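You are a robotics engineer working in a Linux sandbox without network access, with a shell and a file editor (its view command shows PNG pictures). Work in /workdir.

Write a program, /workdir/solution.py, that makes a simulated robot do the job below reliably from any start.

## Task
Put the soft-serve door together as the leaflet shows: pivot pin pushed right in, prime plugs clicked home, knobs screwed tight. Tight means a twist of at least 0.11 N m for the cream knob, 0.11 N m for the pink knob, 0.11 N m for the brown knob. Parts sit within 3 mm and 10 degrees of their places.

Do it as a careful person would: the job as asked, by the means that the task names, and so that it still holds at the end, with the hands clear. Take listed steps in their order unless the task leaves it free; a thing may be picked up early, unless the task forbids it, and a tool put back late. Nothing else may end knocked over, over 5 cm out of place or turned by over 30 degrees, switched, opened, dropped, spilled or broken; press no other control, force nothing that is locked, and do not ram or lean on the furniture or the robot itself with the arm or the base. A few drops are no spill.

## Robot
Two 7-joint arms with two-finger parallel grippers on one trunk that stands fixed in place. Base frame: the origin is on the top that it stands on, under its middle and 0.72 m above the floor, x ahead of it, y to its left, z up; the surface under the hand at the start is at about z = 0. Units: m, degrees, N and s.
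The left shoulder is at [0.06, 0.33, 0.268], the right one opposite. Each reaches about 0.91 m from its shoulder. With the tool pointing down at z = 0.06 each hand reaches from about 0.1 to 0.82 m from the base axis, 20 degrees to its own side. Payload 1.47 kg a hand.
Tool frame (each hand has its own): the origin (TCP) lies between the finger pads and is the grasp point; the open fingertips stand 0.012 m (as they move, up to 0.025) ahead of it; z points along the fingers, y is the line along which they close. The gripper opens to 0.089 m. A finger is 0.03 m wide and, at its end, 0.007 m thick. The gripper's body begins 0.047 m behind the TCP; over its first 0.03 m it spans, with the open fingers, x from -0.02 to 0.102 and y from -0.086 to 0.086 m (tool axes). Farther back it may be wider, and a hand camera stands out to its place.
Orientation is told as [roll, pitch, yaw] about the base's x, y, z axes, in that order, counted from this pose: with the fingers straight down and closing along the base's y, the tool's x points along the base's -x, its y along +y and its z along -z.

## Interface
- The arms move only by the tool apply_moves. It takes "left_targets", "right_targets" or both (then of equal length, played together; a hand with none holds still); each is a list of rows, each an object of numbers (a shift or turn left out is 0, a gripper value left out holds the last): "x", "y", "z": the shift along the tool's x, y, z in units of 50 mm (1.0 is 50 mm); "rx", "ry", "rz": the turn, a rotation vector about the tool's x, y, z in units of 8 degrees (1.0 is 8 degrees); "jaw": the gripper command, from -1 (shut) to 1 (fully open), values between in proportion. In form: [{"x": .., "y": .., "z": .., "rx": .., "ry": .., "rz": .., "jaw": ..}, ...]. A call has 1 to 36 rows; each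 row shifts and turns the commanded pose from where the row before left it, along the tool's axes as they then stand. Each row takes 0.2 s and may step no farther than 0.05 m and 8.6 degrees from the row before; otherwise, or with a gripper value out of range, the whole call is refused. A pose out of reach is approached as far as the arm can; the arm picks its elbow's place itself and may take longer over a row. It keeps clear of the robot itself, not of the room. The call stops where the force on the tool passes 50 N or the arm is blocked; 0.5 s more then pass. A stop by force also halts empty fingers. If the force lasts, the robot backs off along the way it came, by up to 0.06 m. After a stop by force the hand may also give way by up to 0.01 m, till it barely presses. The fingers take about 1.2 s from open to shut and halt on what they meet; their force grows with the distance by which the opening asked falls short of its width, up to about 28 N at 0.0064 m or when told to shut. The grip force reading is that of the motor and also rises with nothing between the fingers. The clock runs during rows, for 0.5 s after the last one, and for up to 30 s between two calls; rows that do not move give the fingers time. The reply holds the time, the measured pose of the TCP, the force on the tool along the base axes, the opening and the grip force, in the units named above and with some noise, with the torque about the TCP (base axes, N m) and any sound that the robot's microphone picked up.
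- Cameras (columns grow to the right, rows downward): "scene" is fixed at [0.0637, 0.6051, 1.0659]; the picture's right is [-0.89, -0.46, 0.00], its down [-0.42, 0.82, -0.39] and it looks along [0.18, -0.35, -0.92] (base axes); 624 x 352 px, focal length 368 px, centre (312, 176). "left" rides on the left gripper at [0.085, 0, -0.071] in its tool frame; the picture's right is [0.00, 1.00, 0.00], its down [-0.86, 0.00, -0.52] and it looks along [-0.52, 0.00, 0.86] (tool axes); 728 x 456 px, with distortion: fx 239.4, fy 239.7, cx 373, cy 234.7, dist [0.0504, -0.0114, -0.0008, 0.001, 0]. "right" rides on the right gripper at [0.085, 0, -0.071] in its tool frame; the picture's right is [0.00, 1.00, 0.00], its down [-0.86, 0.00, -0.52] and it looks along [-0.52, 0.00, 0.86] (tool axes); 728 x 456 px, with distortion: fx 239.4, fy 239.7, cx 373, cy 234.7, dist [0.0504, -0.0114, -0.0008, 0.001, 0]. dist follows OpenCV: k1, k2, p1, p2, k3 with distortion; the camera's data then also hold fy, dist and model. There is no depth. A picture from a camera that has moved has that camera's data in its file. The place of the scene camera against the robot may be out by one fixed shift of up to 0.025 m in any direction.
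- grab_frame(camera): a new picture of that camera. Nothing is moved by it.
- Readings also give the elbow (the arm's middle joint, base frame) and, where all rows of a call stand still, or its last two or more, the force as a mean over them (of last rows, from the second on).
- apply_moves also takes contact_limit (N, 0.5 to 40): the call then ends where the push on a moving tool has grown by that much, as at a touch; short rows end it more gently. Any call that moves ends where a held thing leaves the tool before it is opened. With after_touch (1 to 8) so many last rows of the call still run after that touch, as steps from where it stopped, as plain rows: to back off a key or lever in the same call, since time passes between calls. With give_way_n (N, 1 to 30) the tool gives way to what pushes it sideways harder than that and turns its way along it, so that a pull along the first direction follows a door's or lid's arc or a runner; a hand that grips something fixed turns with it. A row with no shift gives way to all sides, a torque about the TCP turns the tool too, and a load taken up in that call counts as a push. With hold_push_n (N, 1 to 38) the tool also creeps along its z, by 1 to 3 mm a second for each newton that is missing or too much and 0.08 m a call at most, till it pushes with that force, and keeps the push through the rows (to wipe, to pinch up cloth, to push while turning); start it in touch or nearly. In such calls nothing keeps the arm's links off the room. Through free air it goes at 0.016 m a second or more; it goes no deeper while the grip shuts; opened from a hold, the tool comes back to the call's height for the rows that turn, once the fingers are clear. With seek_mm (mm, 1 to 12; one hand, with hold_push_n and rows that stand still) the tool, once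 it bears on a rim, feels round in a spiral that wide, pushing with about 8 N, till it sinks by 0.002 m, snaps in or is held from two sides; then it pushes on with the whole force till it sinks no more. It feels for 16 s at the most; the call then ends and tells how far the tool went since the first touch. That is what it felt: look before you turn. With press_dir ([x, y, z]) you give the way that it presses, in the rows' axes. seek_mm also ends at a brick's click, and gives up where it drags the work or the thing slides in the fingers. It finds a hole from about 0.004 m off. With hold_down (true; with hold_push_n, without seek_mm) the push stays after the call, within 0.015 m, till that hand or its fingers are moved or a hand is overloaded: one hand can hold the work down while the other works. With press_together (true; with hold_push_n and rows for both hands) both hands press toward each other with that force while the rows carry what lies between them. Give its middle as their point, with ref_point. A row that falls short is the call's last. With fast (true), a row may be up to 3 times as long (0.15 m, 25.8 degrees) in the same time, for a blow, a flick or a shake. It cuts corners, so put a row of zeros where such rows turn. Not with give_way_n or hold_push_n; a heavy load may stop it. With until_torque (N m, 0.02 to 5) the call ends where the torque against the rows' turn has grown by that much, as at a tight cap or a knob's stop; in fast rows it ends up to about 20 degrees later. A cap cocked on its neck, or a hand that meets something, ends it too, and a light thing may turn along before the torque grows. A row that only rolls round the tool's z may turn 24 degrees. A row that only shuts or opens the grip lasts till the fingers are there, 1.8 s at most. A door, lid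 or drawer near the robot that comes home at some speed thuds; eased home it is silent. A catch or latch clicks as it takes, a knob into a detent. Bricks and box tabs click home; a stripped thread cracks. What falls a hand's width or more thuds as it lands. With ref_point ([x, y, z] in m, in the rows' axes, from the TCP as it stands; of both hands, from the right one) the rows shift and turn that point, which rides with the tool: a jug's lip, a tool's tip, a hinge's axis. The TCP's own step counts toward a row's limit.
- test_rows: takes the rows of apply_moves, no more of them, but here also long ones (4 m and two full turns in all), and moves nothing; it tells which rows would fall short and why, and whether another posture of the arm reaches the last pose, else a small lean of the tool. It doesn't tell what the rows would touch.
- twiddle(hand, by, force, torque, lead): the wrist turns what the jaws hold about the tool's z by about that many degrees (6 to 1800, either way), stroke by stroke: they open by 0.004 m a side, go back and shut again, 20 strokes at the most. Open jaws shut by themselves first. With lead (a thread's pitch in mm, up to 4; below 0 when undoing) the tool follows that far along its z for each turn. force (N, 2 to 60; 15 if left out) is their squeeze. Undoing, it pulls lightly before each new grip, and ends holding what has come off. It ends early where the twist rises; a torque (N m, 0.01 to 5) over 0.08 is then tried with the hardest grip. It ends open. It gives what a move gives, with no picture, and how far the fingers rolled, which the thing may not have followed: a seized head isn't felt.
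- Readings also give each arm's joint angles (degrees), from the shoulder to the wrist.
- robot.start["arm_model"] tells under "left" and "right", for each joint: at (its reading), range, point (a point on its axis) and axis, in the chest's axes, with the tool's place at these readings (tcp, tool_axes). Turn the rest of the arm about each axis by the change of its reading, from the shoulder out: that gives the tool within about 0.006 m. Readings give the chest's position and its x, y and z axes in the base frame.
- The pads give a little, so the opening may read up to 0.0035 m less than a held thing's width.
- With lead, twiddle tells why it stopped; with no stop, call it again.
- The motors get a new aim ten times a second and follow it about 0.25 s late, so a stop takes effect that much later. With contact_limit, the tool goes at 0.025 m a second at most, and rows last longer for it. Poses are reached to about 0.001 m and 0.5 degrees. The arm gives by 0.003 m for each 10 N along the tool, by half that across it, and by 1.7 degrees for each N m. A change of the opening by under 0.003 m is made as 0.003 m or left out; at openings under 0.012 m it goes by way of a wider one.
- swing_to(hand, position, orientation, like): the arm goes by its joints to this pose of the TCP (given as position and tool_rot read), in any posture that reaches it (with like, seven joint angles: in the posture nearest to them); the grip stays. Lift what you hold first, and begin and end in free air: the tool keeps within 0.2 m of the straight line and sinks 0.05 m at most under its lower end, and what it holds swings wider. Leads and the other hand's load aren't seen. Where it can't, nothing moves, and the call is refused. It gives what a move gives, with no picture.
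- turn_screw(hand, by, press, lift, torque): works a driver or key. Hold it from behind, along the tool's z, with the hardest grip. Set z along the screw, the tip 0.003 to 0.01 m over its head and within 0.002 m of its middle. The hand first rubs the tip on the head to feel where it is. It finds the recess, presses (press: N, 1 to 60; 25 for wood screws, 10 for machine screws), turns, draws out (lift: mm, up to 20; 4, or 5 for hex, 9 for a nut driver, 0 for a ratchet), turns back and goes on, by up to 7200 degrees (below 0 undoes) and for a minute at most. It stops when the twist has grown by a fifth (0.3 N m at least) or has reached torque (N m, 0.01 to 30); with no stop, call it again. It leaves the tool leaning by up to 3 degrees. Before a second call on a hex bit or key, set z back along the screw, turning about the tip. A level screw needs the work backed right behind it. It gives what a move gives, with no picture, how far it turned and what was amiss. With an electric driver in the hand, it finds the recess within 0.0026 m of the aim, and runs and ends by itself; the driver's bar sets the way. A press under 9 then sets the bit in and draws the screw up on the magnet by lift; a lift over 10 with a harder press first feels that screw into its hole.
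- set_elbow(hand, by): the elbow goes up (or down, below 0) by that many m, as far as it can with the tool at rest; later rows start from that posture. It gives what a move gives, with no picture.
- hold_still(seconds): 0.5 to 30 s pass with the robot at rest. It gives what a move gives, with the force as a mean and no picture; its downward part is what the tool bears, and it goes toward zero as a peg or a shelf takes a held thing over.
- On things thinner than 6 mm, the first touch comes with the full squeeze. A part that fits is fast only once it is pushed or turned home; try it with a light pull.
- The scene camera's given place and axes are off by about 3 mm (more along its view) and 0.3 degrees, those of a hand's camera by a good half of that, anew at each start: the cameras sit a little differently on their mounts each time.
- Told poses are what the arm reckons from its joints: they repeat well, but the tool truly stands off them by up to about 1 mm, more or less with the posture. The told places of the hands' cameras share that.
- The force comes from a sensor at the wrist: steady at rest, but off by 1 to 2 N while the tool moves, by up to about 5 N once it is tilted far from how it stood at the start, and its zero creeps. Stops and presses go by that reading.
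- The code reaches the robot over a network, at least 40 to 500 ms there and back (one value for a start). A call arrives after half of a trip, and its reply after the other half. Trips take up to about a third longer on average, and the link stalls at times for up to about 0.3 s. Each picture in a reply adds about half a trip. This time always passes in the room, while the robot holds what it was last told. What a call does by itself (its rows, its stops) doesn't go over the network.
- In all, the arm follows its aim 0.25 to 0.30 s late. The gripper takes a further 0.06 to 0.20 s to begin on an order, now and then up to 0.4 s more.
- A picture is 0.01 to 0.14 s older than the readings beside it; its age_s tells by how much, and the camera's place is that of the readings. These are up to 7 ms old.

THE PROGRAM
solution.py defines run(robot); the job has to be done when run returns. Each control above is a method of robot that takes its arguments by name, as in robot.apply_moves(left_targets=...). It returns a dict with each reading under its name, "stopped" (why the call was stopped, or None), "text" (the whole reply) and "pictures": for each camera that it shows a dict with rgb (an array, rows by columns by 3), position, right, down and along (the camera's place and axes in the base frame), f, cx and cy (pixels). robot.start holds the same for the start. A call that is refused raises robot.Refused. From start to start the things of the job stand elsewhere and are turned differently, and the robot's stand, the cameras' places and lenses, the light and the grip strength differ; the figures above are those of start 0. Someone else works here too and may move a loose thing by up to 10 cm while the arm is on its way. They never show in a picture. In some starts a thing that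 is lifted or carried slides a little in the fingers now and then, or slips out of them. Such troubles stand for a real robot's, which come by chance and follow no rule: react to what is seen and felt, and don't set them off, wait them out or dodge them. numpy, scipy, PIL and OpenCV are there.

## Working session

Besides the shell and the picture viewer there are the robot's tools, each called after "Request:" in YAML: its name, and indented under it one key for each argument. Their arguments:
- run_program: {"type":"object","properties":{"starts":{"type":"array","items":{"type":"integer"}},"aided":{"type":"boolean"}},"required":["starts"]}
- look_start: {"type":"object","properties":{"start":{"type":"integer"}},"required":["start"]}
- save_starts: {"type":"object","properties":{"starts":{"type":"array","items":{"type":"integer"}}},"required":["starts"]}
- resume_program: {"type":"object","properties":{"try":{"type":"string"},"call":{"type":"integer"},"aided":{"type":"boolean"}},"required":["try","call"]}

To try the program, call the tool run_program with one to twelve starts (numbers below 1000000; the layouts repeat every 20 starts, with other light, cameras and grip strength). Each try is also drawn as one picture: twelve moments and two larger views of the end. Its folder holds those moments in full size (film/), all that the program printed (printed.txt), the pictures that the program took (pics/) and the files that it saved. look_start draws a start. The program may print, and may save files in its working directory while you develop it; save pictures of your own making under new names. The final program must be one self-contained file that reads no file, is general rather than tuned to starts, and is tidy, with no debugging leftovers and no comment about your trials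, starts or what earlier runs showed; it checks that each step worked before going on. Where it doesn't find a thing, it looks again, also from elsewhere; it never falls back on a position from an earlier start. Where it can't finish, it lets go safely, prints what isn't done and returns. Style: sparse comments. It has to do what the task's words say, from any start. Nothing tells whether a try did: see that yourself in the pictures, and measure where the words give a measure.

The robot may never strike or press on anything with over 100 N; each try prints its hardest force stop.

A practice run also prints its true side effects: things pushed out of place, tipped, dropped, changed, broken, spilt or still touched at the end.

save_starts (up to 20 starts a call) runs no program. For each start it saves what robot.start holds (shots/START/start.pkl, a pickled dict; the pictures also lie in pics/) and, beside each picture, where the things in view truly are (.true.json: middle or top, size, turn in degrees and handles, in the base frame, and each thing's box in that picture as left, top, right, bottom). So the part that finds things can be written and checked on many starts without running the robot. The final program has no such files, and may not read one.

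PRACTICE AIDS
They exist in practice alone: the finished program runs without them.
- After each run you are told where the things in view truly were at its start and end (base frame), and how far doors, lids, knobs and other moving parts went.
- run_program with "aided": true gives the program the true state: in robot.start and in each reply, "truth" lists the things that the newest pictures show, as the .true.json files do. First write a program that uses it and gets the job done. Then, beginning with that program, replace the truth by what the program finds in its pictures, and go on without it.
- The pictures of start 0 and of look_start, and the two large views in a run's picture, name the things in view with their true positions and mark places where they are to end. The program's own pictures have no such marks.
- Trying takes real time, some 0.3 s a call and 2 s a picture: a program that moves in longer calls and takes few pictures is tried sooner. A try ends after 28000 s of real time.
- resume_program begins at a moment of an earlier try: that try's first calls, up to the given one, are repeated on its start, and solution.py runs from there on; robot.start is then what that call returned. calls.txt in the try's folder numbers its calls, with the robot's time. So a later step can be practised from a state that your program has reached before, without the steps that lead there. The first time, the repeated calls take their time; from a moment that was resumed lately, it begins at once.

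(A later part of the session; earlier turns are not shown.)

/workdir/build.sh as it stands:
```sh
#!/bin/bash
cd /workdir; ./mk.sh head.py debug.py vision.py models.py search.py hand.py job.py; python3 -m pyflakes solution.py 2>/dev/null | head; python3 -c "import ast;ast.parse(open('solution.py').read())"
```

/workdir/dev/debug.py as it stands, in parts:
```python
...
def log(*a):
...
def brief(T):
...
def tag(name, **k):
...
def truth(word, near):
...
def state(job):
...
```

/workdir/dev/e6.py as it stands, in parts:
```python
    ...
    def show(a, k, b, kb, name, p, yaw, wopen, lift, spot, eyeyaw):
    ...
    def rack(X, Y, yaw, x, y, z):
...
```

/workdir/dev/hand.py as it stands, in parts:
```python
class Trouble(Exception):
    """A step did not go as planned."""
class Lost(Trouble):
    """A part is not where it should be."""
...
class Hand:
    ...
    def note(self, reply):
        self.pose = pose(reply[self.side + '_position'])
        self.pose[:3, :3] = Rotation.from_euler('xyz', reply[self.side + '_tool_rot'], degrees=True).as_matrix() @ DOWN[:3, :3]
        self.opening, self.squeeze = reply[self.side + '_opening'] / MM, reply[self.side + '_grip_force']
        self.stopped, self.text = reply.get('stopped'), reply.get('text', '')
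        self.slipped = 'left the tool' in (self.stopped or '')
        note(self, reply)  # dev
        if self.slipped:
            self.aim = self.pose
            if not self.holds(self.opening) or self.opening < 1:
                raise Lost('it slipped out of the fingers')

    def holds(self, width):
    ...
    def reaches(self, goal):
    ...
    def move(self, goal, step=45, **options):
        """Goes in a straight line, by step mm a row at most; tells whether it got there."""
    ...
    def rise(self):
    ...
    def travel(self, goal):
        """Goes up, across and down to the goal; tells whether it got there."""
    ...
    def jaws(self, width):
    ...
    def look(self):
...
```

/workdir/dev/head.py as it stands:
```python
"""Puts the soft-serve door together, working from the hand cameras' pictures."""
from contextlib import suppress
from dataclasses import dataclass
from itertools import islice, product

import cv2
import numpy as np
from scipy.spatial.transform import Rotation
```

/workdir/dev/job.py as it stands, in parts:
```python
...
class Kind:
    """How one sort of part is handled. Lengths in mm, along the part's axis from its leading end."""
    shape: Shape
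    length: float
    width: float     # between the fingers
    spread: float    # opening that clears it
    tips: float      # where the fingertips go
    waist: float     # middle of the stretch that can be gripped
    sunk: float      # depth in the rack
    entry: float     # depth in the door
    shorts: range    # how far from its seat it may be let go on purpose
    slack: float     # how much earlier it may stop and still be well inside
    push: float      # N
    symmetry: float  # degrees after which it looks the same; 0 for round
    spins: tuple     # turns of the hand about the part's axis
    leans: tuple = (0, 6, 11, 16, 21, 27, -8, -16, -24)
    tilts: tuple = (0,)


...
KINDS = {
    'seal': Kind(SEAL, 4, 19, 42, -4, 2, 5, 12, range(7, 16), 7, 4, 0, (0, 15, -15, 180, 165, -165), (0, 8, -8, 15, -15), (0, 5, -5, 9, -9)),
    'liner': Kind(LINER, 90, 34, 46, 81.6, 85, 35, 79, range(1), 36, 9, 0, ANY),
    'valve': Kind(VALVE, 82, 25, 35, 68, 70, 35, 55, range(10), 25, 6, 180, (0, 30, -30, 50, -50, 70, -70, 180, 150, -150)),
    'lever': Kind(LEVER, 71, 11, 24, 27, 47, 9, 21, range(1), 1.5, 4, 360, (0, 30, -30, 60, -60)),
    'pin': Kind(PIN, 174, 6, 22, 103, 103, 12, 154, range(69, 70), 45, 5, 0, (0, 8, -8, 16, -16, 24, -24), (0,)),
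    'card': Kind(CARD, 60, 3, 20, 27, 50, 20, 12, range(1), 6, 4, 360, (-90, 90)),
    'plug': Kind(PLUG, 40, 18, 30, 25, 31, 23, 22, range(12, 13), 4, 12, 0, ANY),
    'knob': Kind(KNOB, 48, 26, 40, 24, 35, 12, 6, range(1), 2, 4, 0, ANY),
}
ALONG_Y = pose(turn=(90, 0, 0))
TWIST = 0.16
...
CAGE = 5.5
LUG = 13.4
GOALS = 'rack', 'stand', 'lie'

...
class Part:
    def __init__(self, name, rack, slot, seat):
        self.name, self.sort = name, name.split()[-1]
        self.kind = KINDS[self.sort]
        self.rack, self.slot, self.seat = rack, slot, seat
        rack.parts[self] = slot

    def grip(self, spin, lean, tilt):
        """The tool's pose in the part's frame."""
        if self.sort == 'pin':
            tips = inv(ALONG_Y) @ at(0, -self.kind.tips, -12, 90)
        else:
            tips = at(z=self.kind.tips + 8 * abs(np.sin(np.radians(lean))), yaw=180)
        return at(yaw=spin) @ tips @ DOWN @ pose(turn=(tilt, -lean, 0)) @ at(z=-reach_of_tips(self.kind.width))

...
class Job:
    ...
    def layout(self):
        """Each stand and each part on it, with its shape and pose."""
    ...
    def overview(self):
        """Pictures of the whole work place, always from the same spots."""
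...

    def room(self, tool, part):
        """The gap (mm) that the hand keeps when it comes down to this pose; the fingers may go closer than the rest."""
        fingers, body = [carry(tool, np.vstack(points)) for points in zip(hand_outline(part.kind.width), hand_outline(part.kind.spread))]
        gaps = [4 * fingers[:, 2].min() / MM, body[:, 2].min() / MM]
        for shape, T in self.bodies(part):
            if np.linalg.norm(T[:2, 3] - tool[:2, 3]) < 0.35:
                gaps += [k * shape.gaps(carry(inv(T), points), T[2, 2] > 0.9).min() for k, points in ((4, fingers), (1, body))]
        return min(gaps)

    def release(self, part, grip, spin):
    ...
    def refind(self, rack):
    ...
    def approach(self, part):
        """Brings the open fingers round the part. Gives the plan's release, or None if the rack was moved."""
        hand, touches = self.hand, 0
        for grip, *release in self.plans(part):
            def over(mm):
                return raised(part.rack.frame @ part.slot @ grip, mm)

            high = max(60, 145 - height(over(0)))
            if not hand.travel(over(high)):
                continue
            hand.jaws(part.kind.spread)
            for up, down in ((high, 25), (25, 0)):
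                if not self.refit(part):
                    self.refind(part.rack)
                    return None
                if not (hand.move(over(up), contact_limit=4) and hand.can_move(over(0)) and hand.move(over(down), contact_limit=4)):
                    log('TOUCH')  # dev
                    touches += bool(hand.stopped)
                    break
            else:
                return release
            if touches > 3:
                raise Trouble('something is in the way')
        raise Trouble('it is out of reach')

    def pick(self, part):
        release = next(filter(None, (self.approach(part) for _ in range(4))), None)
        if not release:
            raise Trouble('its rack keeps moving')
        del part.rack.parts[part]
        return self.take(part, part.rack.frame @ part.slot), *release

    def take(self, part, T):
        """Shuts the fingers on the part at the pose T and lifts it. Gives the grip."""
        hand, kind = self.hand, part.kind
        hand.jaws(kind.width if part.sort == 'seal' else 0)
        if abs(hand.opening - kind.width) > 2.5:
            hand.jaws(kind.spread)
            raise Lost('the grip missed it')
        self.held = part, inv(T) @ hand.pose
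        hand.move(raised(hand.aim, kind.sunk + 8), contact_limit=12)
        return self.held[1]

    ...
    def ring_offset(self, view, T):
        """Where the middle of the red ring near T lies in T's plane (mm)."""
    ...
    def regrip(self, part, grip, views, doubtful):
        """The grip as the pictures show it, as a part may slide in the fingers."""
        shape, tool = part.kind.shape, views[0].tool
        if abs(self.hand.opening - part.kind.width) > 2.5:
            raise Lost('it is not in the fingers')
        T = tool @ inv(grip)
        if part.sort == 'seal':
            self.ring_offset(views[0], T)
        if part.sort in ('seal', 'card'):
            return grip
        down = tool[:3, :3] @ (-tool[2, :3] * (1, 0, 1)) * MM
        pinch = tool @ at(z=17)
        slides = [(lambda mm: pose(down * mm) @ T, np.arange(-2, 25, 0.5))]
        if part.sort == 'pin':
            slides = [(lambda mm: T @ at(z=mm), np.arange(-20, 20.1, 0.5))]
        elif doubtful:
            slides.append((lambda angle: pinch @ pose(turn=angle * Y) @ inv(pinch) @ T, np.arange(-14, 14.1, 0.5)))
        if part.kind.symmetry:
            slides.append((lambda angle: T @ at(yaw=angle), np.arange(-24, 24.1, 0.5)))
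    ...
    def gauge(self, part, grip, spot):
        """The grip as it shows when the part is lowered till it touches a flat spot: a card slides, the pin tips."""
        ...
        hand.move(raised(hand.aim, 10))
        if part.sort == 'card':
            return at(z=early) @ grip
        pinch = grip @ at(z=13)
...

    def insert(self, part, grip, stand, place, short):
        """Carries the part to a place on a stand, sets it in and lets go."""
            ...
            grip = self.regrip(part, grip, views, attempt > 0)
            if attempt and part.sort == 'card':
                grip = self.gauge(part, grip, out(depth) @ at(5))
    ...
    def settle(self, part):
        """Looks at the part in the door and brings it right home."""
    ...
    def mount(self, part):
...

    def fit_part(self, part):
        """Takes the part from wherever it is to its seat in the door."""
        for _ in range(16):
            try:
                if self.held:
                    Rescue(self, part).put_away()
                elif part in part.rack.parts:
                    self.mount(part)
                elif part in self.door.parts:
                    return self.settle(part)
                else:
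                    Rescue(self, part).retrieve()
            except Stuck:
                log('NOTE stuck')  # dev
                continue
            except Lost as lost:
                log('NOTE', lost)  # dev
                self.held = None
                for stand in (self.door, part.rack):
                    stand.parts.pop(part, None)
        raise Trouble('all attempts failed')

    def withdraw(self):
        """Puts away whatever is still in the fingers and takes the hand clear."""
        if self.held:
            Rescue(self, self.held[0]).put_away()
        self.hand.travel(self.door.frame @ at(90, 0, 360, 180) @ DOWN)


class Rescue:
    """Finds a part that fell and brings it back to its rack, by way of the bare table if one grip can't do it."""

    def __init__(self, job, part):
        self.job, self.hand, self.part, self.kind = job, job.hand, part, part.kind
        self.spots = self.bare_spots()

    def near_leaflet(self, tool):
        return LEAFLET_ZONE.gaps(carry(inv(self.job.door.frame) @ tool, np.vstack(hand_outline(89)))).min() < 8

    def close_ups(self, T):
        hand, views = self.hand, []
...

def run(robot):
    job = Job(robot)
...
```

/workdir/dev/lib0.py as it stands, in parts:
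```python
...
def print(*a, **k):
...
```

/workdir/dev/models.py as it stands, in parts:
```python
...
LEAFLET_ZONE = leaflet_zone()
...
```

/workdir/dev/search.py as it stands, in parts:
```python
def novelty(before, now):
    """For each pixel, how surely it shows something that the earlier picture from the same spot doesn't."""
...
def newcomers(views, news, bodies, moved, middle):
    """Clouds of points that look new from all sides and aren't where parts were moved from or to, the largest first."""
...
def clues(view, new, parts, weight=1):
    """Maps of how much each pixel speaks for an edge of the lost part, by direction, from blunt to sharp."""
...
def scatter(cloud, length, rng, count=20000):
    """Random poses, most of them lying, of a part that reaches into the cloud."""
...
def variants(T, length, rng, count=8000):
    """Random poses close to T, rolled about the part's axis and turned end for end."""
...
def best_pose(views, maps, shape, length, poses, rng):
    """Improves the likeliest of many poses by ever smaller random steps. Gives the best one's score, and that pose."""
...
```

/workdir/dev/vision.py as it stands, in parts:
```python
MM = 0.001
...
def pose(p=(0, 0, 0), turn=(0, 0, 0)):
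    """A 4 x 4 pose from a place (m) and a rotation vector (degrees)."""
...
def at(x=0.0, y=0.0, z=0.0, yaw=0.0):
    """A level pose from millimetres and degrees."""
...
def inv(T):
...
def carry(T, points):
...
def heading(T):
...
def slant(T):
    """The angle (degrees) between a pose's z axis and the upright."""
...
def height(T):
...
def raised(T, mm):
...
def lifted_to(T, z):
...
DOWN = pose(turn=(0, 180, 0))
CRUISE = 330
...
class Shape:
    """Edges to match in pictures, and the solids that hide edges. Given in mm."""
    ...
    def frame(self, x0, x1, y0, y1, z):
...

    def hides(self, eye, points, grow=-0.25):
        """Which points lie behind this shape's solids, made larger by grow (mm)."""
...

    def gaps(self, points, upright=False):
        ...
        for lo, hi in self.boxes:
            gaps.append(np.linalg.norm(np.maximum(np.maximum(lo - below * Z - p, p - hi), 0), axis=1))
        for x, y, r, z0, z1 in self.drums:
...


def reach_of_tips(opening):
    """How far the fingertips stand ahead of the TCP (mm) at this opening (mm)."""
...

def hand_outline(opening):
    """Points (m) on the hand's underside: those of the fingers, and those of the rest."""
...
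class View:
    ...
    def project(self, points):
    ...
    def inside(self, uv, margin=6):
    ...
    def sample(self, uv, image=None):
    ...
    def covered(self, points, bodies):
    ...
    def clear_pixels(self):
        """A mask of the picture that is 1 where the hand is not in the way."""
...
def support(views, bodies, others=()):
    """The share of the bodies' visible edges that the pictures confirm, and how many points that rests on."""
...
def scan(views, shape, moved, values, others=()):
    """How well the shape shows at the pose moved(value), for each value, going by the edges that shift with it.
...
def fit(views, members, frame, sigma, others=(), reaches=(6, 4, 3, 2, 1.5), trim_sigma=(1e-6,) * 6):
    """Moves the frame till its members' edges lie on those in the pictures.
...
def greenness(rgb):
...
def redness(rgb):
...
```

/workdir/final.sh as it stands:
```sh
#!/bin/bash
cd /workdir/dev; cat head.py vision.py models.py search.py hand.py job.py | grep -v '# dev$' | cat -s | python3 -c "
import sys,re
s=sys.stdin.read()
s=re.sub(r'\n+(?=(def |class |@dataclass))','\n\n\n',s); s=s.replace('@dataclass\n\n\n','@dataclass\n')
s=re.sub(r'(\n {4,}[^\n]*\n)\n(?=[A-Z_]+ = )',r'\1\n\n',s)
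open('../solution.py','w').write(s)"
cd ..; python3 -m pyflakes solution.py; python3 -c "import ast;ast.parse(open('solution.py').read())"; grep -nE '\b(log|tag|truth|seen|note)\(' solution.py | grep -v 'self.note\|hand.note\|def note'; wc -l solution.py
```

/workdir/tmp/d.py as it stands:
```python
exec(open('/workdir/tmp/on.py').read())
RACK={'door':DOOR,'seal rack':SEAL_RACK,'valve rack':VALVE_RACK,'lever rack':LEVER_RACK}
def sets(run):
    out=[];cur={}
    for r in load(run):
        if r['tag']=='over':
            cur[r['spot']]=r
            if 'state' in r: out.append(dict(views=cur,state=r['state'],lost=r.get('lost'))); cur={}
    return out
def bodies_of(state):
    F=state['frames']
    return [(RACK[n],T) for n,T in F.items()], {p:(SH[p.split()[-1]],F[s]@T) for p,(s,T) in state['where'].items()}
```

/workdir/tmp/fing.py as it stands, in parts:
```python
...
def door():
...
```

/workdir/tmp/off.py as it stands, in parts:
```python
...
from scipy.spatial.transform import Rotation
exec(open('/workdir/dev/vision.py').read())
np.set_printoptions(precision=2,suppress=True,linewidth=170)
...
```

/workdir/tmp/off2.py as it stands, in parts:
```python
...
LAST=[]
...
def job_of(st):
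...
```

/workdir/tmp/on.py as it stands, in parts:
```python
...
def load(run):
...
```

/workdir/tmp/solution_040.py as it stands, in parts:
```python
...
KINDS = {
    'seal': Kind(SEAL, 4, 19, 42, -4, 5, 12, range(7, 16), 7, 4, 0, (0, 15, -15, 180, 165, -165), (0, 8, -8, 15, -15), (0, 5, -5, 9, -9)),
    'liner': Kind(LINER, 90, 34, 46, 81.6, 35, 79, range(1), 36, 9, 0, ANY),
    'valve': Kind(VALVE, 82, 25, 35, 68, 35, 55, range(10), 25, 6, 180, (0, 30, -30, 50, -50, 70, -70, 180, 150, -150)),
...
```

```bash
cd /workdir && python3 - <<'E'
p='/workdir/dev/hand.py'; s=open(p).read()
s=s.replace("if not self.holds(self.opening) or self.opening < 1:","if self.squeeze < 0.6 or self.opening < 1:")
open(p,'w').write(s)

p='/workdir/dev/head.py'; s=open(p).read()
s=s.replace("from dataclasses import dataclass","from dataclasses import dataclass, replace")
open(p,'w').write(s)

p='/workdir/dev/job.py'; s=open(p).read()
def rep(a,b,n=1):
    global s
    assert s.count(a)>=1,a
    s=s.replace(a,b)
rep("    waist: float     # middle of the stretch that can be gripped\n","")
for a,b in (("-4, 2, 5, 12","-4, 5, 12"),("81.6, 85, 35","81.6, 35"),("68, 70, 35","68, 35"),("27, 47, 9","27, 9"),("103, 103, 12","103, 12"),("27, 50, 20","27, 20"),("25, 31, 23","25, 23"),("24, 35, 12","24, 12")): rep(a,b)
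rep("ALONG_Y = pose","""# Where along its axis a loose part can be pinched, and how wide it is there.
WAISTS = {
    'seal': ((2, 19),),
    'liner': ((85, 34), (50, 24), (30, 24)),
    'valve': ((70, 25), (30, 18)),
    'lever': ((47, 11), (56, 11), (38, 11)),
    'pin': ((103, 6), (75, 6), (48, 6)),
    'card': ((52, 3), (52, 50), (30, 50), (8, 50), (8, 3)),
    'plug': ((31, 18), (8, 10)),
    'knob': ((35, 26), (5, 18)),
}
ALONG_Y = pose""")
rep("GOALS = 'rack', 'stand', 'lie'","GOALS = 'home', 'stand', 'lie'")
rep("""        self.rack, self.slot, self.seat = rack, slot, seat
""","""        self.rack, self.slot, self.seat = rack, slot, seat
        self.last_seen = None
""")
rep('''    def room(self, tool, part):
        """The gap (mm) that the hand keeps when it comes down to this pose; the fingers may go closer than the rest."""
        fingers, body = [carry(tool, np.vstack(points)) for points in zip(hand_outline(part.kind.width), hand_outline(part.kind.spread))]
        gaps = [4 * fingers[:, 2].min() / MM, body[:, 2].min() / MM]
        for shape, T in self.bodies(part):
            if np.linalg.norm(T[:2, 3] - tool[:2, 3]) < 0.35:
                gaps += [k * shape.gaps(carry(inv(T), points), T[2, 2] > 0.9).min() for k, points in ((4, fingers), (1, body))]
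        return min(gaps)
''','''    def room(self, tool, part, kind=None):
        """The gap (mm) that the hand keeps when it comes down to this pose; the fingers may go closer than the rest."""
        kind = kind or part.kind
        fingers, body = [carry(tool, np.vstack(points)) for points in zip(hand_outline(kind.width), hand_outline(kind.spread))]
        room = min(4 * fingers[:, 2].min(), body[:, 2].min()) / MM
        for shape, T in self.bodies(part):
            if room > 0 and np.linalg.norm(T[:2, 3] - tool[:2, 3]) < 0.35:
                room = min(room, *(k * shape.gaps(carry(inv(T), points), T[2, 2] > 0.9).min() for k, points in ((4, fingers), (1, body))))
        return room
''')
rep("""            if touches > 3:
                raise Trouble('something is in the way')""","""            if touches > 2:
                raise Lost('it is not where it stood')""")
rep("""    def pick(self, part):
        release""","""    def pick(self, part):
        part.kind = KINDS[part.sort]
        release""")
rep("""        hand.jaws(kind.width if part.sort == 'seal' else 0)
        if abs(hand.opening - kind.width) > 2.5:
            hand.jaws(kind.spread)
""","""        for _ in range(2):
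            hand.jaws(kind.width if part.sort == 'seal' else 0)
            if hand.holds(kind.width):
                break
        else:
            hand.jaws(kind.spread)
""")
rep("""        if abs(self.hand.opening - part.kind.width) > 2.5:
            raise Lost('it is not in the fingers')
        T = tool @ inv(grip)
        if part.sort == 'seal':
            self.ring_offset(views[0], T)
        if part.sort in ('seal', 'card'):
            return grip
""","""        if not self.hand.holds(part.kind.width):
            raise Lost('it is not in the fingers')
        if part.sort == 'seal' or part.by_faces():
            return grip
        T = tool @ inv(grip)
""")
rep("""    def grip(self, spin, lean, tilt):""","""    def by_faces(self):
        return self.sort == 'card' and self.kind.width < CAGE

    def grip(self, spin, lean, tilt):""")
rep("if attempt and part.sort == 'card':","if attempt and part.by_faces():")
rep("""                if part.sort == 'card':
                    hand.move(raised(hand.aim, 0.7))""","""                if part.by_faces():
                    hand.move(raised(hand.aim, 0.7))""")
a=s.index("    def fit_part"); b=s.index("def run(robot)")
s=s[:a]+'''    def fit_part(self, part):
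        """Takes the part from wherever it is to its seat in the door."""
        misses = 0
        for _ in range(30):
            try:
                if self.held:
                    Rescue(self, part).put_away()
                elif part in part.rack.parts:
                    self.mount(part)
                elif part in self.door.parts:
                    return self.settle(part)
                else:
                    Rescue(self, part).retrieve()
            except Stuck:
                log('NOTE stuck')  # dev
                continue
            except Lost as lost:
                log('NOTE', lost)  # dev
                self.held, misses = None, misses + 1
                for stand in (self.door, part.rack):
                    stand.parts.pop(part, None)
                if misses > 7:
                    raise
        raise Trouble('all attempts failed')

    def withdraw(self):
        """Puts away whatever is still in the fingers and takes the hand clear."""
        if self.held:
            Rescue(self, self.held[0]).put_away()
        self.hand.travel(self.door.frame @ at(90, 0, 360, 180) @ DOWN)


class Rescue:
    """Finds a part that fell and brings it back, by way of the bare table if one grip can't do it."""

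    rng = np.random.default_rng(0)

    def __init__(self, job, part):
        self.job, self.hand, self.part = job, job.hand, part
        self.shape, self.length = part.kind.shape, part.kind.length
        self.spots = self.bare_spots()

    def middle(self, T):
        return carry(T, Z * self.length / 2 * MM)

    def lowest(self, T):
        return carry(T, self.shape.outline())[:, 2].min() / MM

    def near_leaflet(self, tool):
        return LEAFLET_ZONE.gaps(carry(inv(self.job.door.frame) @ tool, np.vstack(hand_outline(89)))).min() < 8

    def close_ups(self, T):
        hand, views = self.hand, []
        x, y, z = self.middle(T) / MM
        outward = np.degrees(np.arctan2(y * MM - hand.base[1], x * MM - hand.base[0]))
        for yaw in (110, 180, 250):
            for back in (0, 60, 120, -60):
                spots = [at(x, y, up, outward) @ at(-back, 0, 0, yaw) @ DOWN for up in np.arange(z + 100 + abs(back), CRUISE + 40, 20)]
                spot = next((s for s in spots if self.job.room(s, self.part) > 45 and not self.near_leaflet(s)), None)
                if spot is not None and hand.reaches(spot) and hand.travel(spot):
                    views.append(hand.look())
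                    tag('close', part=self.part.name, guess=T, state=state(self.job))  # dev
                    break
        return views

    def colours(self, view, T, spots):
        """The colours at those of the part's spots (mm) that show."""
        points = carry(T, spots * MM)
        uv = view.project(points)
        return view.sample(uv)[view.inside(uv) & ~view.covered(points, self.job.bodies())]

    def right_way_up(self, views, T):
        """Turns a card's pose over if its word shows at the foot, and a seal's if it looks down."""
        upright = T[2, 2] if self.part.sort == 'seal' else 0
        for view in views if self.part.sort == 'card' else ():
            facing = carry(inv(T), view.eye[:3, 3]) - Z * self.length / 2 * MM
            rows = [self.colours(view, T, np.array([(1.5 * np.sign(facing[0]), y, z) for y in range(-18, 19) if abs(y) > 6])) for z in (42, 49, 56, 18, 11, 4)]
            if min(map(len, rows)) > 5:
                word, foot = np.abs(np.reshape([row.mean() for row in rows], (2, 3)) @ (1, -2, 1))
                upright += (word - foot) * abs(facing[0]) / np.linalg.norm(facing)
        log('UP', round(upright, 2)) if self.part.sort == 'card' else 0  # dev
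        return T @ at(z=self.length) @ DOWN if upright < 0 else T

    def plausible(self, views, T):
        """Whether the part could rest like this, is not taken for another one, and is red if it is a seal."""
        points, bodies = carry(T, self.shape.outline()), self.job.bodies()
        gap = min(self.lowest(T), *(shape.gaps(carry(inv(B), points)).min() for shape, B in bodies))
        taken = any(shape is self.shape and np.linalg.norm(self.middle(B) - self.middle(T)) < 6 * MM for shape, B in bodies)
        if self.part.sort == 'seal':
            ring = np.vstack([self.colours(view, T, Shape().ring((0, 0, 2), 14.7).marks[:, :3]) for view in views])
            if redness(ring).sum() < 0.5 * len(ring) + 5:
                return False
        return self.lowest(T) > -4 and gap < 13 and not taken

    def measure(self, views, *guesses):
        """The part's exact pose, if the pictures show it near one of the guesses."""
        shape, others, found = self.shape, self.job.bodies(), [(0, None)]
        for T in guesses if len(views) > 1 else ():
            for turns in [np.arange(0, 180, 5)] * 2 if self.part.sort == 'valve' else [(0,)]:
                scores = sum(scan([view], shape, lambda angle: T @ at(yaw=angle), turns, others) for view in views)
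                T = fit(views, [(shape, np.eye(4))], T @ at(yaw=turns[np.argmax(scores)]), (3, 3, 3, 4, 4, 8), others, (4, 3, 2, 1.5))[0]
            share, count = support(views, [(shape, T)], others)
            found.append((share * min(1, count / (0.45 * support(views, [(shape, T)])[1] + 1)) * self.plausible(views, T), T))
        share, T = max(found, key=lambda f: f[0])
        centre = carry(T, (15.5 * MM * (self.part.sort == 'lever'), 0, self.length / 2 * MM)) if share else 0  # dev
        t = truth(self.part.sort, centre)  # dev
        log('CONFIRM', round(share, 2), *((centre / MM).round(), round(slant(T)), 'e', t and round(np.linalg.norm(t[0] - centre / MM))) if share > 0.45 else ())  # dev
        tag('close', found=T, share=share)  # dev
        return self.right_way_up(views, T) if share > 0.55 else None

    def examine(self, guess, views=(), maps=(), poses=()):
        """Looks for the part from close by, near a guess and among other likely poses."""
        close = self.close_ups(guess)
        parts = [body for thing, body in self.job.layout().items() if isinstance(thing, Part)]
        sharp = [clues(view, view.clear_pixels() * self.tint(view), parts, 2) for view in close]
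        poses = [*poses, variants(guess, self.length, self.rng)]
        return self.measure(close, guess, best_pose([*views, *close], [*maps, *sharp], self.shape, self.length, poses, self.rng)[1])

    def tint(self, view):
        """Where the picture's colours allow for the part."""
        return cv2.dilate(redness(view.rgb) if self.part.sort == 'seal' else 1 - greenness(view.rgb), np.ones((5, 5)))

    def sightings(self):
        """Looks for the part where it was last seen, in its rack, then wherever something new shows."""
        job, part, length = self.job, self.part, self.length
        if part.last_seen is not None:
            guess, part.last_seen = part.last_seen, None
            yield self.examine(guess, poses=[scatter(self.rng.normal(self.middle(guess), (0.02, 0.02, 0.005), (200, 3)), length, self.rng)])
        job.refind(part.rack)
        slot = part.rack.frame @ part.slot
        yield self.measure(self.close_ups(slot), slot)
        (before, old), now, new = job.before, job.overview(), job.layout()
        moved = [thing for thing in old if thing not in new or np.abs(old[thing][1] - new[thing][1]).max() > 0.02]
        arrived = [new[thing] for thing in moved if thing in new]
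        views = [view for spot, view in now.items() if spot in before]
        news = [novelty(before[spot], view) * self.tint(view) for spot, view in now.items() if spot in before]
        maps = [clues(view, changed, arrived) for view, changed in zip(views, news)]
        found = []
        for cloud in newcomers(views, news, job.bodies(), [old[thing] for thing in moved] + arrived, job.door.frame[1, 3]):
            poses = scatter(cloud, length, self.rng)
            found.append((*best_pose(views, maps, self.shape, length, [poses], self.rng), poses))
        tag('over', state=state(job), lost=part.name)  # dev
        log('GUESSES', [round(float(f[0]), 1) for f in sorted(found, key=lambda f: -f[0])][:3])  # dev
        for _, guess, poses in sorted(found, key=lambda f: -f[0])[:3]:
            yield self.examine(guess, views, maps, [poses])

    def grips(self, T):
        """The ways to pinch the part where it lies, best first, each with a kind to suit."""
        sort, options = self.part.sort, []
        bites = {9, 6.5, 4.5, 3.5, *{'seal': (1.2,), 'pin': (2.2,), 'card': (2, 0.6)}.get(sort, ())}
        for rank, (waist, width) in enumerate(WAISTS[sort]):
            kind = replace(KINDS[sort], width=width, spread=KINDS[sort].spread if sort == 'seal' else width + 9)
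            spins = np.arange(0, 360, 6 if abs(T[2, 2]) < 0.9 else 15) + np.degrees(np.arctan2(T[2, 1], T[2, 0]))
            for spin in np.array([0, 180]) + 90 * (width < CAGE) if sort == 'card' else spins:
                pivot = at(z=waist, yaw=spin) @ DOWN
                x, y, z = (T @ pivot)[2, :3]
                roll, plumb = np.degrees(np.arcsin(abs(y))), np.degrees(np.arctan2(-x, -z))
                for lean, bite, side in product((0, 15, -15, 30, -30, 39, -39, 47, -47), bites, (0, 1, -1)) if roll < 33 else ():
                    grip = pivot @ pose(turn=(plumb + lean) * Y) @ at(side * (15.5 - bite), 0, bite - reach_of_tips(width))
                    cost = 0.1 * abs(lean) + 0.4 * roll + 2 * abs(side) + 3 * rank - 3 * bite + self.rng.uniform(0, 2)
                    if side * lean >= 0:
                        options.append((cost, grip, kind))
        return [option[1:] for option in sorted(options, key=lambda option: option[0])]

    def backed_off(self, tool):
        """The tool 20 mm up, in the plane of its fingers."""
        up = tool[:3, :3] @ (tool[2, :3] * (1, 0, 1))
        return pose(20 * MM * up / np.linalg.norm(up)) @ tool

    def fits(self, T, grip, kind, room):
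        """Whether the hand gets to this grip with that much room, and meets the part nowhere but between its fingers."""
        if min(self.job.room(tool, self.part, kind) for tool in (T @ grip, self.backed_off(T @ grip))) < room:
            return False
        fingers, body = [carry(grip, points) for points in hand_outline(kind.width + 3)]
        clear = self.part.sort == 'seal' or (self.shape.gaps(fingers).min() > 0 and self.shape.gaps(body).min() > room)
        return clear and self.hand.reaches(T @ grip) and not (room > 3 and self.near_leaflet(T @ grip))

    def bare_spots(self):
        """The roomiest place on the table to either side of the door, that of the working arm first."""
        def merit(spot):
            return min(shape.gaps(carry(inv(T), spot[None, :3, 3]), True)[0] for shape, T in bodies) - 300 * spot[0, 3]

        bodies, own = self.job.bodies(), np.sign(self.hand.base[1])
        return [max((self.job.door.frame @ at(x, side * 400) for x in range(160, 320, 20)), key=merit) for side in (own, -own)]

    def can_set_up(self, grip, kind):
        """Whether the part can be set upright with this grip, and the fingers drawn off it."""
        return self.part.sort == 'pin' or (slant(grip @ DOWN) < 54 and kind.width >= KINDS[self.part.sort].width)

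    def places(self, goal, grip, kind, room):
        """The part's poses that this grip can serve: at home, standing on the table or lying on it; the handiest first."""
        part, job, sort = self.part, self.job, self.part.sort
        turns = np.arange(0, 360, 15) + np.degrees(np.arctan2(grip[0, 1], grip[1, 1]))
        if goal == 'home':
            home = job.door.frame @ part.seat @ at(z=9) if sort == 'seal' else part.rack.frame @ part.slot
            groups = [[home @ at(yaw=turn) for turn in {'lever': (0,), 'card': (0, 180)}.get(sort, turns)]]
        elif goal == 'stand':
            groups = [[spot @ at(z=12 * (sort == 'seal'), yaw=turn) for turn in turns[::2]] for spot in self.spots if sort not in ('pin', 'card', 'liner')]
        else:
            lying = min((DOWN @ pose(turn=(roll, 0, 0)) @ pose(turn=lean * Y) @ inv(grip) for roll in (0, 15, -15, 30, -30) for lean in range(-45, 46, 3)),
                        key=lambda T: self.middle(T)[2] / MM - self.lowest(T) + 0.03 * slant(T @ grip @ DOWN))
            lying = raised(pose(-self.middle(lying)) @ lying, self.middle(lying)[2] / MM - self.lowest(lying) + 10)
            groups = [[spot @ at(yaw=yaw) @ lying for yaw in range(0, 360, 30)] for spot in self.spots]
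        for group in groups if goal == 'lie' or self.can_set_up(grip, kind) else ():
            handy = sorted(group, key=lambda place: slant(place @ grip @ DOWN) + 0.02 * abs(heading(place @ grip) % 360 - 180)
                           + 9 * (goal == 'lie') * place[:2, 2] @ (place[:2, 3] - self.hand.base) * 5)
            yield from islice((place for place in handy if slant(place @ grip @ DOWN) < 55
                               and job.room(place @ grip, part, kind) > room and self.hand.reaches(place @ grip)), 2)

    def plans(self, T):
        """Grips for the part where it lies; first those that take it home, and among them first those with room to spare."""
        grips = self.grips(T)
        for goal, room in product(GOALS, (6, 2.5)):
            usable = ((grip, kind) for grip, kind in grips if (goal == 'lie' or self.can_set_up(grip, kind)) and self.fits(T, grip, kind, room))
            for grip, kind in islice((plan for plan in islice(usable, 25) if next(self.places(goal, *plan, 4.5), None) is not None), 2):
                log('PLAN', goal, room, kind.width, brief(T @ grip).round(), (inv(grip @ at(z=reach_of_tips(kind.width))) @ at(z=WAISTS[self.part.sort][0][0]))[[0, 2], 3] / MM)  # dev
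                yield grip, kind

    def put_away(self):
        """Takes the part in the fingers to its rack (a seal to the door), or else sets it down on the table."""
        job, hand, part = self.job, self.hand, self.part
        for goal in GOALS:
            grip = job.held[1]
            place = next((place for place in self.places(goal, grip, part.kind, 3) if hand.travel(lifted_to(place @ grip, CRUISE))), None)
            if place is None:
                continue
            log('PLAN', goal, brief(place @ grip).round())  # dev
            if goal != 'home':
                hand.move(raised(place @ grip, 60))
                hand.move(raised(place @ grip, 10), contact_limit=3)
                hand.move(raised(place @ grip, -25), 1.5, contact_limit=2)
                hand.jaws(part.kind.spread)
                job.held, part.last_seen = None, hand.pose @ inv(grip)
                return
            with suppress(Stuck):
                if part.sort == 'seal':
                    return job.insert(part, grip, job.door, inv(job.door.frame) @ place @ at(z=-9), 5)
                job.insert(part, grip, part.rack, inv(part.rack.frame) @ place, 0)
                del part.rack.parts[part]
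                return
        raise Trouble('there is no place to set it down')

    def in_slot(self, T):
        """Whether the part sits in its rack; if so, its slot is adjusted to how it sits."""
        part = self.part
        off = inv(part.rack.frame @ part.slot) @ T
        foot, top = carry(off, np.outer((0, self.length * MM), Z)) / MM
        if max(np.hypot(*foot[:2]), np.hypot(*top[:2]) - 2) > 3.5 or abs(foot[2]) > (12 if part.sort == 'pin' else 3) or slant(off) > 12:
            return False
        shifts = {'seal': at(*foot[:2]), 'pin': at(z=foot[2]), 'valve': at(yaw=(heading(off) + 90) % 180 - 90)}
        part.slot = part.rack.parts[part] = part.slot @ shifts.get(part.sort, np.eye(4))
        return True

    def retrieve(self):
        """Finds the part, and picks it up unless it is in its rack."""
        hand, part = self.hand, self.part
        part.kind = KINDS[part.sort]
        hand.rise()
        hand.jaws(89)
        T = next((T for T in self.sightings() if T is not None), None)
        if T is None:
            raise Lost('it was not found again')
        if self.in_slot(T):
            return
        part.last_seen = T
        for grip, kind in self.plans(T):
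            tool, part.kind = T @ grip, kind
            if not hand.travel(raised(self.backed_off(tool), 50)):
                continue
            hand.jaws(kind.spread)
            thin = part.sort in ('seal', 'card') and self.job.room(raised(tool, -2), part) < 1
            if hand.move(self.backed_off(tool), contact_limit=4):
                hand.move(raised(tool, -3 * thin), 1.5, contact_limit=2.5)
            if height(hand.pose) > height(tool) + (2 if hand.stopped else 4):
                log('TOUCH', round(height(hand.pose) - height(tool)))  # dev
                hand.move(self.backed_off(hand.aim))
                raise Lost('the fingers met something on their way to it')
            self.job.take(part, T)
            part.last_seen = None
            return
        raise Trouble('it lies where the fingers cannot take it')


'''+s[b:]
open(p,'w').write(s)

p='/workdir/dev/vision.py'; s=open(p).read()
rep('''    def hides(self, eye''','''    def outline(self):
        """Points (m) all round the shape."""
        x, y, r, z, _ = self.flanks.T
        return np.vstack([self.marks[:, :3]] + [np.c_[x + r * np.cos(a), y + r * np.sin(a), z] for a in np.arange(0, 6.2, np.pi / 6)]) * MM

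    def hides(self, eye''')
rep("def hand_outline(opening):","@lru_cache\ndef hand_outline(opening):")
open(p,'w').write(s)
p='/workdir/dev/head.py'; s=open(p).read()
rep("from itertools","from functools import lru_cache\nfrom itertools")
open(p,'w').write(s)
E
sed -i "s/s=re.sub(r'\\\\n+(?=(def |class |@dataclass))','\\\\n\\\\n\\\\n',s); s=s.replace('@dataclass\\\\n\\\\n\\\\n','@dataclass\\\\n')/s=re.sub(r'\\\\n+(?=(def |class |@))','\\\\n\\\\n\\\\n',s); s=re.sub(r'(\\\\n@\\\\w+)\\\\n+',r'\\\\1\\\\n',s)/" final.sh; cat final.sh | sed -n 4p; ./build.sh; python3 --version
```

```text
s=sys.stdin.read()
Python 3.13.15
```

```bash
cd /workdir && sed -i 's/for lean in range(-45, 46, 3))/for lean in range(-33, 46, 3))/' dev/job.py && cat final.sh | sed -n 5p && cat > tmp/mc.py <<'E'
import sys
exec(open('/workdir/tmp/off2.py').read())
rng=np.random.default_rng(int(sys.argv[2]))
sts=[]
for run in ('044_start112','044_start122','044_start113','047_start68','046_start112'):
    sts.append(next(r['state'] for r in pickle.load(open(f'/workdir/runs/{run}/rec.pkl','rb')) if 'state' in r)['frames'])
def rest(job,part):
    sh=part.kind.shape; P=sh.outline(); L=part.kind.length
    c=(part.rack.frame@part.slot@at(z=L/2))[:2,3]
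    tilt=dict(seal=0,liner=93.5,valve=93.5,lever=90,pin=92.2,card=90,plug=100,knob=97)[part.sort]
    tilt=180-tilt if tilt else 0
    for _ in range(400):
        roll=rng.choice((90,-90,0)) if part.sort=='lever' else 0
        T=at(yaw=rng.uniform(0,360))@pose(turn=-tilt*Y)@at(z=-L/2,yaw=roll)
        T=pose((*(c+rng.normal(0,.04,2)),0))@T
        low=carry(T,P)[:,2].min()/MM
        for z in (0,part.rack.plate[4]):
            U=raised(T,z-low+.3); pts=carry(U,P)
            g=[s.gaps(carry(inv(B),pts),True).min() for s,B in job.bodies()]
            if min(g)>0 and (z==0 or part.rack.shape.gaps(carry(inv(part.rack.frame),raised(U@at(z=L/2),-25)[None,:3,3]),True)[0]==0): return raised(U,-.3),z
for idx in eval(sys.argv[1]):
    out=[]
    for k in range(int(sys.argv[3])):
        job=job_of(dict(frames=sts[k%5],where={}))
        for i,p in enumerate(job.todo):
            if i<idx: job.door.parts[p]=p.seat
            if i>idx: p.rack.parts[p]=p.slot
        part=job.todo[idx]; T,z=rest(job,part); t=time.time(); LAST.clear()
        plan=next(Rescue(job,part).plans(T),None)
        out.append(f"{'R' if z else 'T'}{LAST[-1][1][0]+str(int(LAST[-1][2]))+'w'+str(LAST[-1][3]) if plan else '!!'}({time.time()-t:.0f})")
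    print(part.name,' '.join(out),flush=True)
E
(timeout 550 python3 tmp/mc.py '[9,13,0,3]' 1 10 > tmp/mc1.txt 2>&1 & timeout 550 python3 tmp/mc.py '[12,17,6,15]' 1 10 > tmp/mc2.txt 2>&1; wait); cat tmp/mc1.txt tmp/mc2.txt
```

```text
s=re.sub(r'\n+(?=(def |class |@))','\n\n\n',s); s=re.sub(r'(\n@\w+)\n+',r'\1\n',s)
left lever Rs2w11(40) Th6w11(2) Tl6w11(11) Rs2w11(28) R!!(32) Rs2w11(31) Rs2w11(36) Rl6w11(41) Rh6w11(4) Rl2w11(44)
<string>:848: RuntimeWarning: invalid value encountered in arcsin
vanilla card Tl2w50(14) Th2w50(1) T!!(2) Rl2w50(3) Th2w50(1) Rl2w50(15) Th2w50(1) Tl2w50(3) Tl2w50(3) Rl6w50(11)
```

```bash
cd /workdir && sed -i 's/np.arcsin(abs(y))/np.arcsin(min(1, abs(y)))/' dev/job.py && cat tmp/mc2.txt; timeout 200 python3 -m cProfile -s cumtime tmp/mc.py '[9]' 1 1 2>&1 | head -32 | cut -c1-150; timeout 100 python3 -X faulthandler -c "
import faulthandler,sys; faulthandler.dump_traceback_later(60,exit=True); sys.argv=['','[12]','1','1']; exec(open('tmp/mc.py').read())" 2>&1 | tail -12
```

```text
left lever Rs2w11(34)
         10211820 function calls (10100300 primitive calls) in 35.352 seconds

   Ordered by: cumulative time

   ncalls  tottime  percall  cumtime  percall filename:lineno(function)
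    386/1    0.041    0.000   35.356   35.356 {built-in method builtins.exec}
        1    0.007    0.007   35.356   35.356 mc.py:1(<module>)
    92/85    0.000    0.000   34.279    0.403 {built-in method builtins.next}
        2    0.000    0.000   34.277   17.139 <string>:901(plans)
        5    0.000    0.000   34.018    6.804 <string>:906(<genexpr>)
       10    0.026    0.003   33.915    3.392 <string>:905(<genexpr>)
     3490    0.023    0.000   33.585    0.010 <string>:861(fits)
109680/12802    0.040    0.000   33.259    0.003 {built-in method builtins.min}
     6988    0.573    0.000   33.230    0.005 <string>:335(room)
    10470    0.025    0.000   33.219    0.003 <string>:863(<genexpr>)
   269991    0.520    0.000   31.147    0.000 <string>:342(<genexpr>)
   180521   17.354    0.000   26.852    0.000 <string>:157(gaps)
   474660    2.206    0.000    7.703    0.000 _linalg.py:2623(norm)
   733036    6.128    0.000    6.128    0.000 {method 'reduce' of 'numpy.ufunc' objects}
       56    0.006    0.000    2.643    0.047 __init__.py:1(<module>)
   195975    1.965    0.000    1.998    0.000 <string>:30(carry)
   180521    0.190    0.000    1.632    0.000 fromnumeric.py:3190(min)
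   180710    0.989    0.000    1.516    0.000 <string>:23(inv)
   180524    0.363    0.000    1.442    0.000 fromnumeric.py:69(_wrapreduction)
        1    0.000    0.000    0.999    0.999 <string>:1(<module>)
    470/5    0.003    0.000    0.945    0.189 <frozen importlib._bootstrap>:1349(_find_and_load)
    469/5    0.002    0.000    0.945    0.189 <frozen importlib._bootstrap>:1304(_find_and_load_unlocked)
    448/6    0.005    0.000    0.943    0.157 <frozen importlib._bootstrap>:911(_load_unlocked)
    363/6    0.001    0.000    0.943    0.157 <frozen importlib._bootstrap_external>:1017(exec_module)
   1103/9    0.003    0.000    0.938    0.104 <frozen importlib._bootstrap>:480(_call_with_frames_removed)
    454/7    0.004    0.000    0.805    0.115 {built-in method builtins.__import__}
  File "<string>", line 165 in gaps
  File "<string>", line 342 in <genexpr>
  File "<string>", line 342 in room
  File "<string>", line 863 in <genexpr>
  File "<string>", line 863 in fits
  File "<string>", line 905 in <genexpr>
  File "<string>", line 906 in <genexpr>
  File "<string>", line 906 in plans
  File "<string>", line 29 in <module>
  File "<string>", line 2 in <module>
```

```bash
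cd /workdir && python3 - <<'E'
p='/workdir/dev/job.py'; s=open(p).read()
def rep(a,b):
    global s
    assert s.count(a)==1,a
    s=s.replace(a,b)
rep("""        for shape, T in self.bodies(part):
            if room > 0 and np.linalg.norm(T[:2, 3] - tool[:2, 3]) < 0.35:
                room = min(room, *(k * shape.gaps(carry(inv(T), points), T[2, 2] > 0.9).min() for k, points in ((4, fingers), (1, body))))
        return room
""","""        for shape, T in sorted(self.bodies(part), key=lambda body: math.dist(body[1][:2, 3], tool[:2, 3])):
            if room < 2 or math.dist(T[:2, 3], tool[:2, 3]) > 0.35:
                break
            gaps = shape.gaps(carry(inv(T), np.r_[fingers, body]), T[2, 2] > 0.9)
            room = min(room, 4 * gaps[:len(fingers)].min(), gaps[len(fingers):].min())
        return room
""")
a=s.index("    def fits("); b=s.index("    def bare_spots")
s=s[:a]+'''    def room_for(self, T, grip, kind):
        """The room (mm) on the way to this grip; none if the hand would meet the part elsewhere than between its fingers."""
        room = self.job.room(T @ grip, self.part, kind)
        if room > 2 and self.part.sort != 'seal':
            fingers, body = [self.shape.gaps(carry(grip, points)).min() for points in hand_outline(kind.width + 3)]
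            room = min(room, body) * (fingers > 0)
        if room > 2:
            room = min(room, self.job.room(self.backed_off(T @ grip), self.part, kind), 3 if self.near_leaflet(T @ grip) else room)
        return room

'''+s[b:]
rep("""        grips = self.grips(T)
        for goal, room in product(GOALS, (6, 2.5)):
            usable = ((grip, kind) for grip, kind in grips if (goal == 'lie' or self.can_set_up(grip, kind)) and self.fits(T, grip, kind, room))
            for grip, kind in islice((plan for plan in islice(usable, 25) if next(self.places(goal, *plan, 4.5), None) is not None), 2):
""","""        def serves(grip, kind):
            return self.hand.reaches(T @ grip) and next(self.places(goal, grip, kind, 4.5), None) is not None

        grips = self.grips(T)
        room_for = lru_cache(None)(lambda i: self.room_for(T, *grips[i]))
        for goal, room in product(GOALS, (6, 2.5)):
            usable = (plan for i, plan in enumerate(grips) if (goal == 'lie' or self.can_set_up(*plan)) and room_for(i) > room)
            for grip, kind in islice((plan for plan in islice(usable, 40) if serves(*plan)), 2):
""")
open(p,'w').write(s)
p='/workdir/dev/head.py'; s=open(p).read()
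rep("from contextlib","import math\nfrom contextlib")
open(p,'w').write(s)
p='/workdir/dev/vision.py'; s=open(p).read()
rep("""            gaps.append(np.linalg.norm(np.maximum(np.maximum(lo - below * Z - p, p - hi), 0), axis=1))""","""            gaps.append(np.sqrt(np.square(p - p.clip(lo - below * Z, hi)) @ (1, 1, 1)))""")
open(p,'w').write(s)
E
export OMP_NUM_THREADS=1 OPENBLAS_NUM_THREADS=1; (timeout 280 python3 tmp/mc.py '[9,13,0,3]' 1 10 > tmp/mc1.txt 2>&1 & timeout 280 python3 tmp/mc.py '[17,6,15,12]' 1 10 > tmp/mc2.txt 2>&1; wait); cat tmp/mc1.txt tmp/mc2.txt
```

```text
left lever Rs2w11(1) Th6w11(0) Tl6w11(1) Rs2w11(1) R!!(3) Rs2w11(1) Rs2w11(2) Rl6w11(1) Rh6w11(1) Rl2w11(4)
vanilla card Tl2w50(1) Th2w50(0) T!!(0) Rl2w50(0) Th2w50(0) Rl2w50(1) Th2w50(0) Tl2w50(0) Tl2w50(0) Rl6w50(0)
left seal R!!(1) T!!(0) R!!(1) T!!(0) R!!(1) R!!(1) R!!(1) T!!(0) T!!(0) R!!(1)
left liner Rh6w34(0) Rl6w24(1) Th6w34(0) Rh6w34(0) Rh6w34(0) Rl6w34(1) Rl6w24(1) Rh6w34(0) Th6w34(0) Rh6w34(0)
cream knob Rh2w26(1) Rl6w18(1) Rh2w26(1) Rl6w18(1) Rh2w26(1) Rh2w26(1) Rl6w26(1) Rh6w26(0) Rh6w26(0) Rh6w26(0)
left valve Rh6w25(0) Rh6w25(0) Rh6w25(0) Rh6w25(0) Rh6w25(0) Rh6w25(0) Rh6w25(0) Rh6w25(0) Rl6w25(4) Rh6w25(0)
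left plug Rs6w18(1) Rl6w18(1) Rl6w10(1) Ts6w18(1) Rs6w18(2) Rs6w18(2) Rl6w18(2) Rs6w18(1) Rl2w10(1) Rs6w18(1)
pivot pin Rh2w6(4) Th6w6(0) Rh2w6(6) Th6w6(1) Rh2w6(20) Rh6w6(2) Rh6w6(0) Rh2w6(6) Rh2w6(6) Th2w6(1)
```

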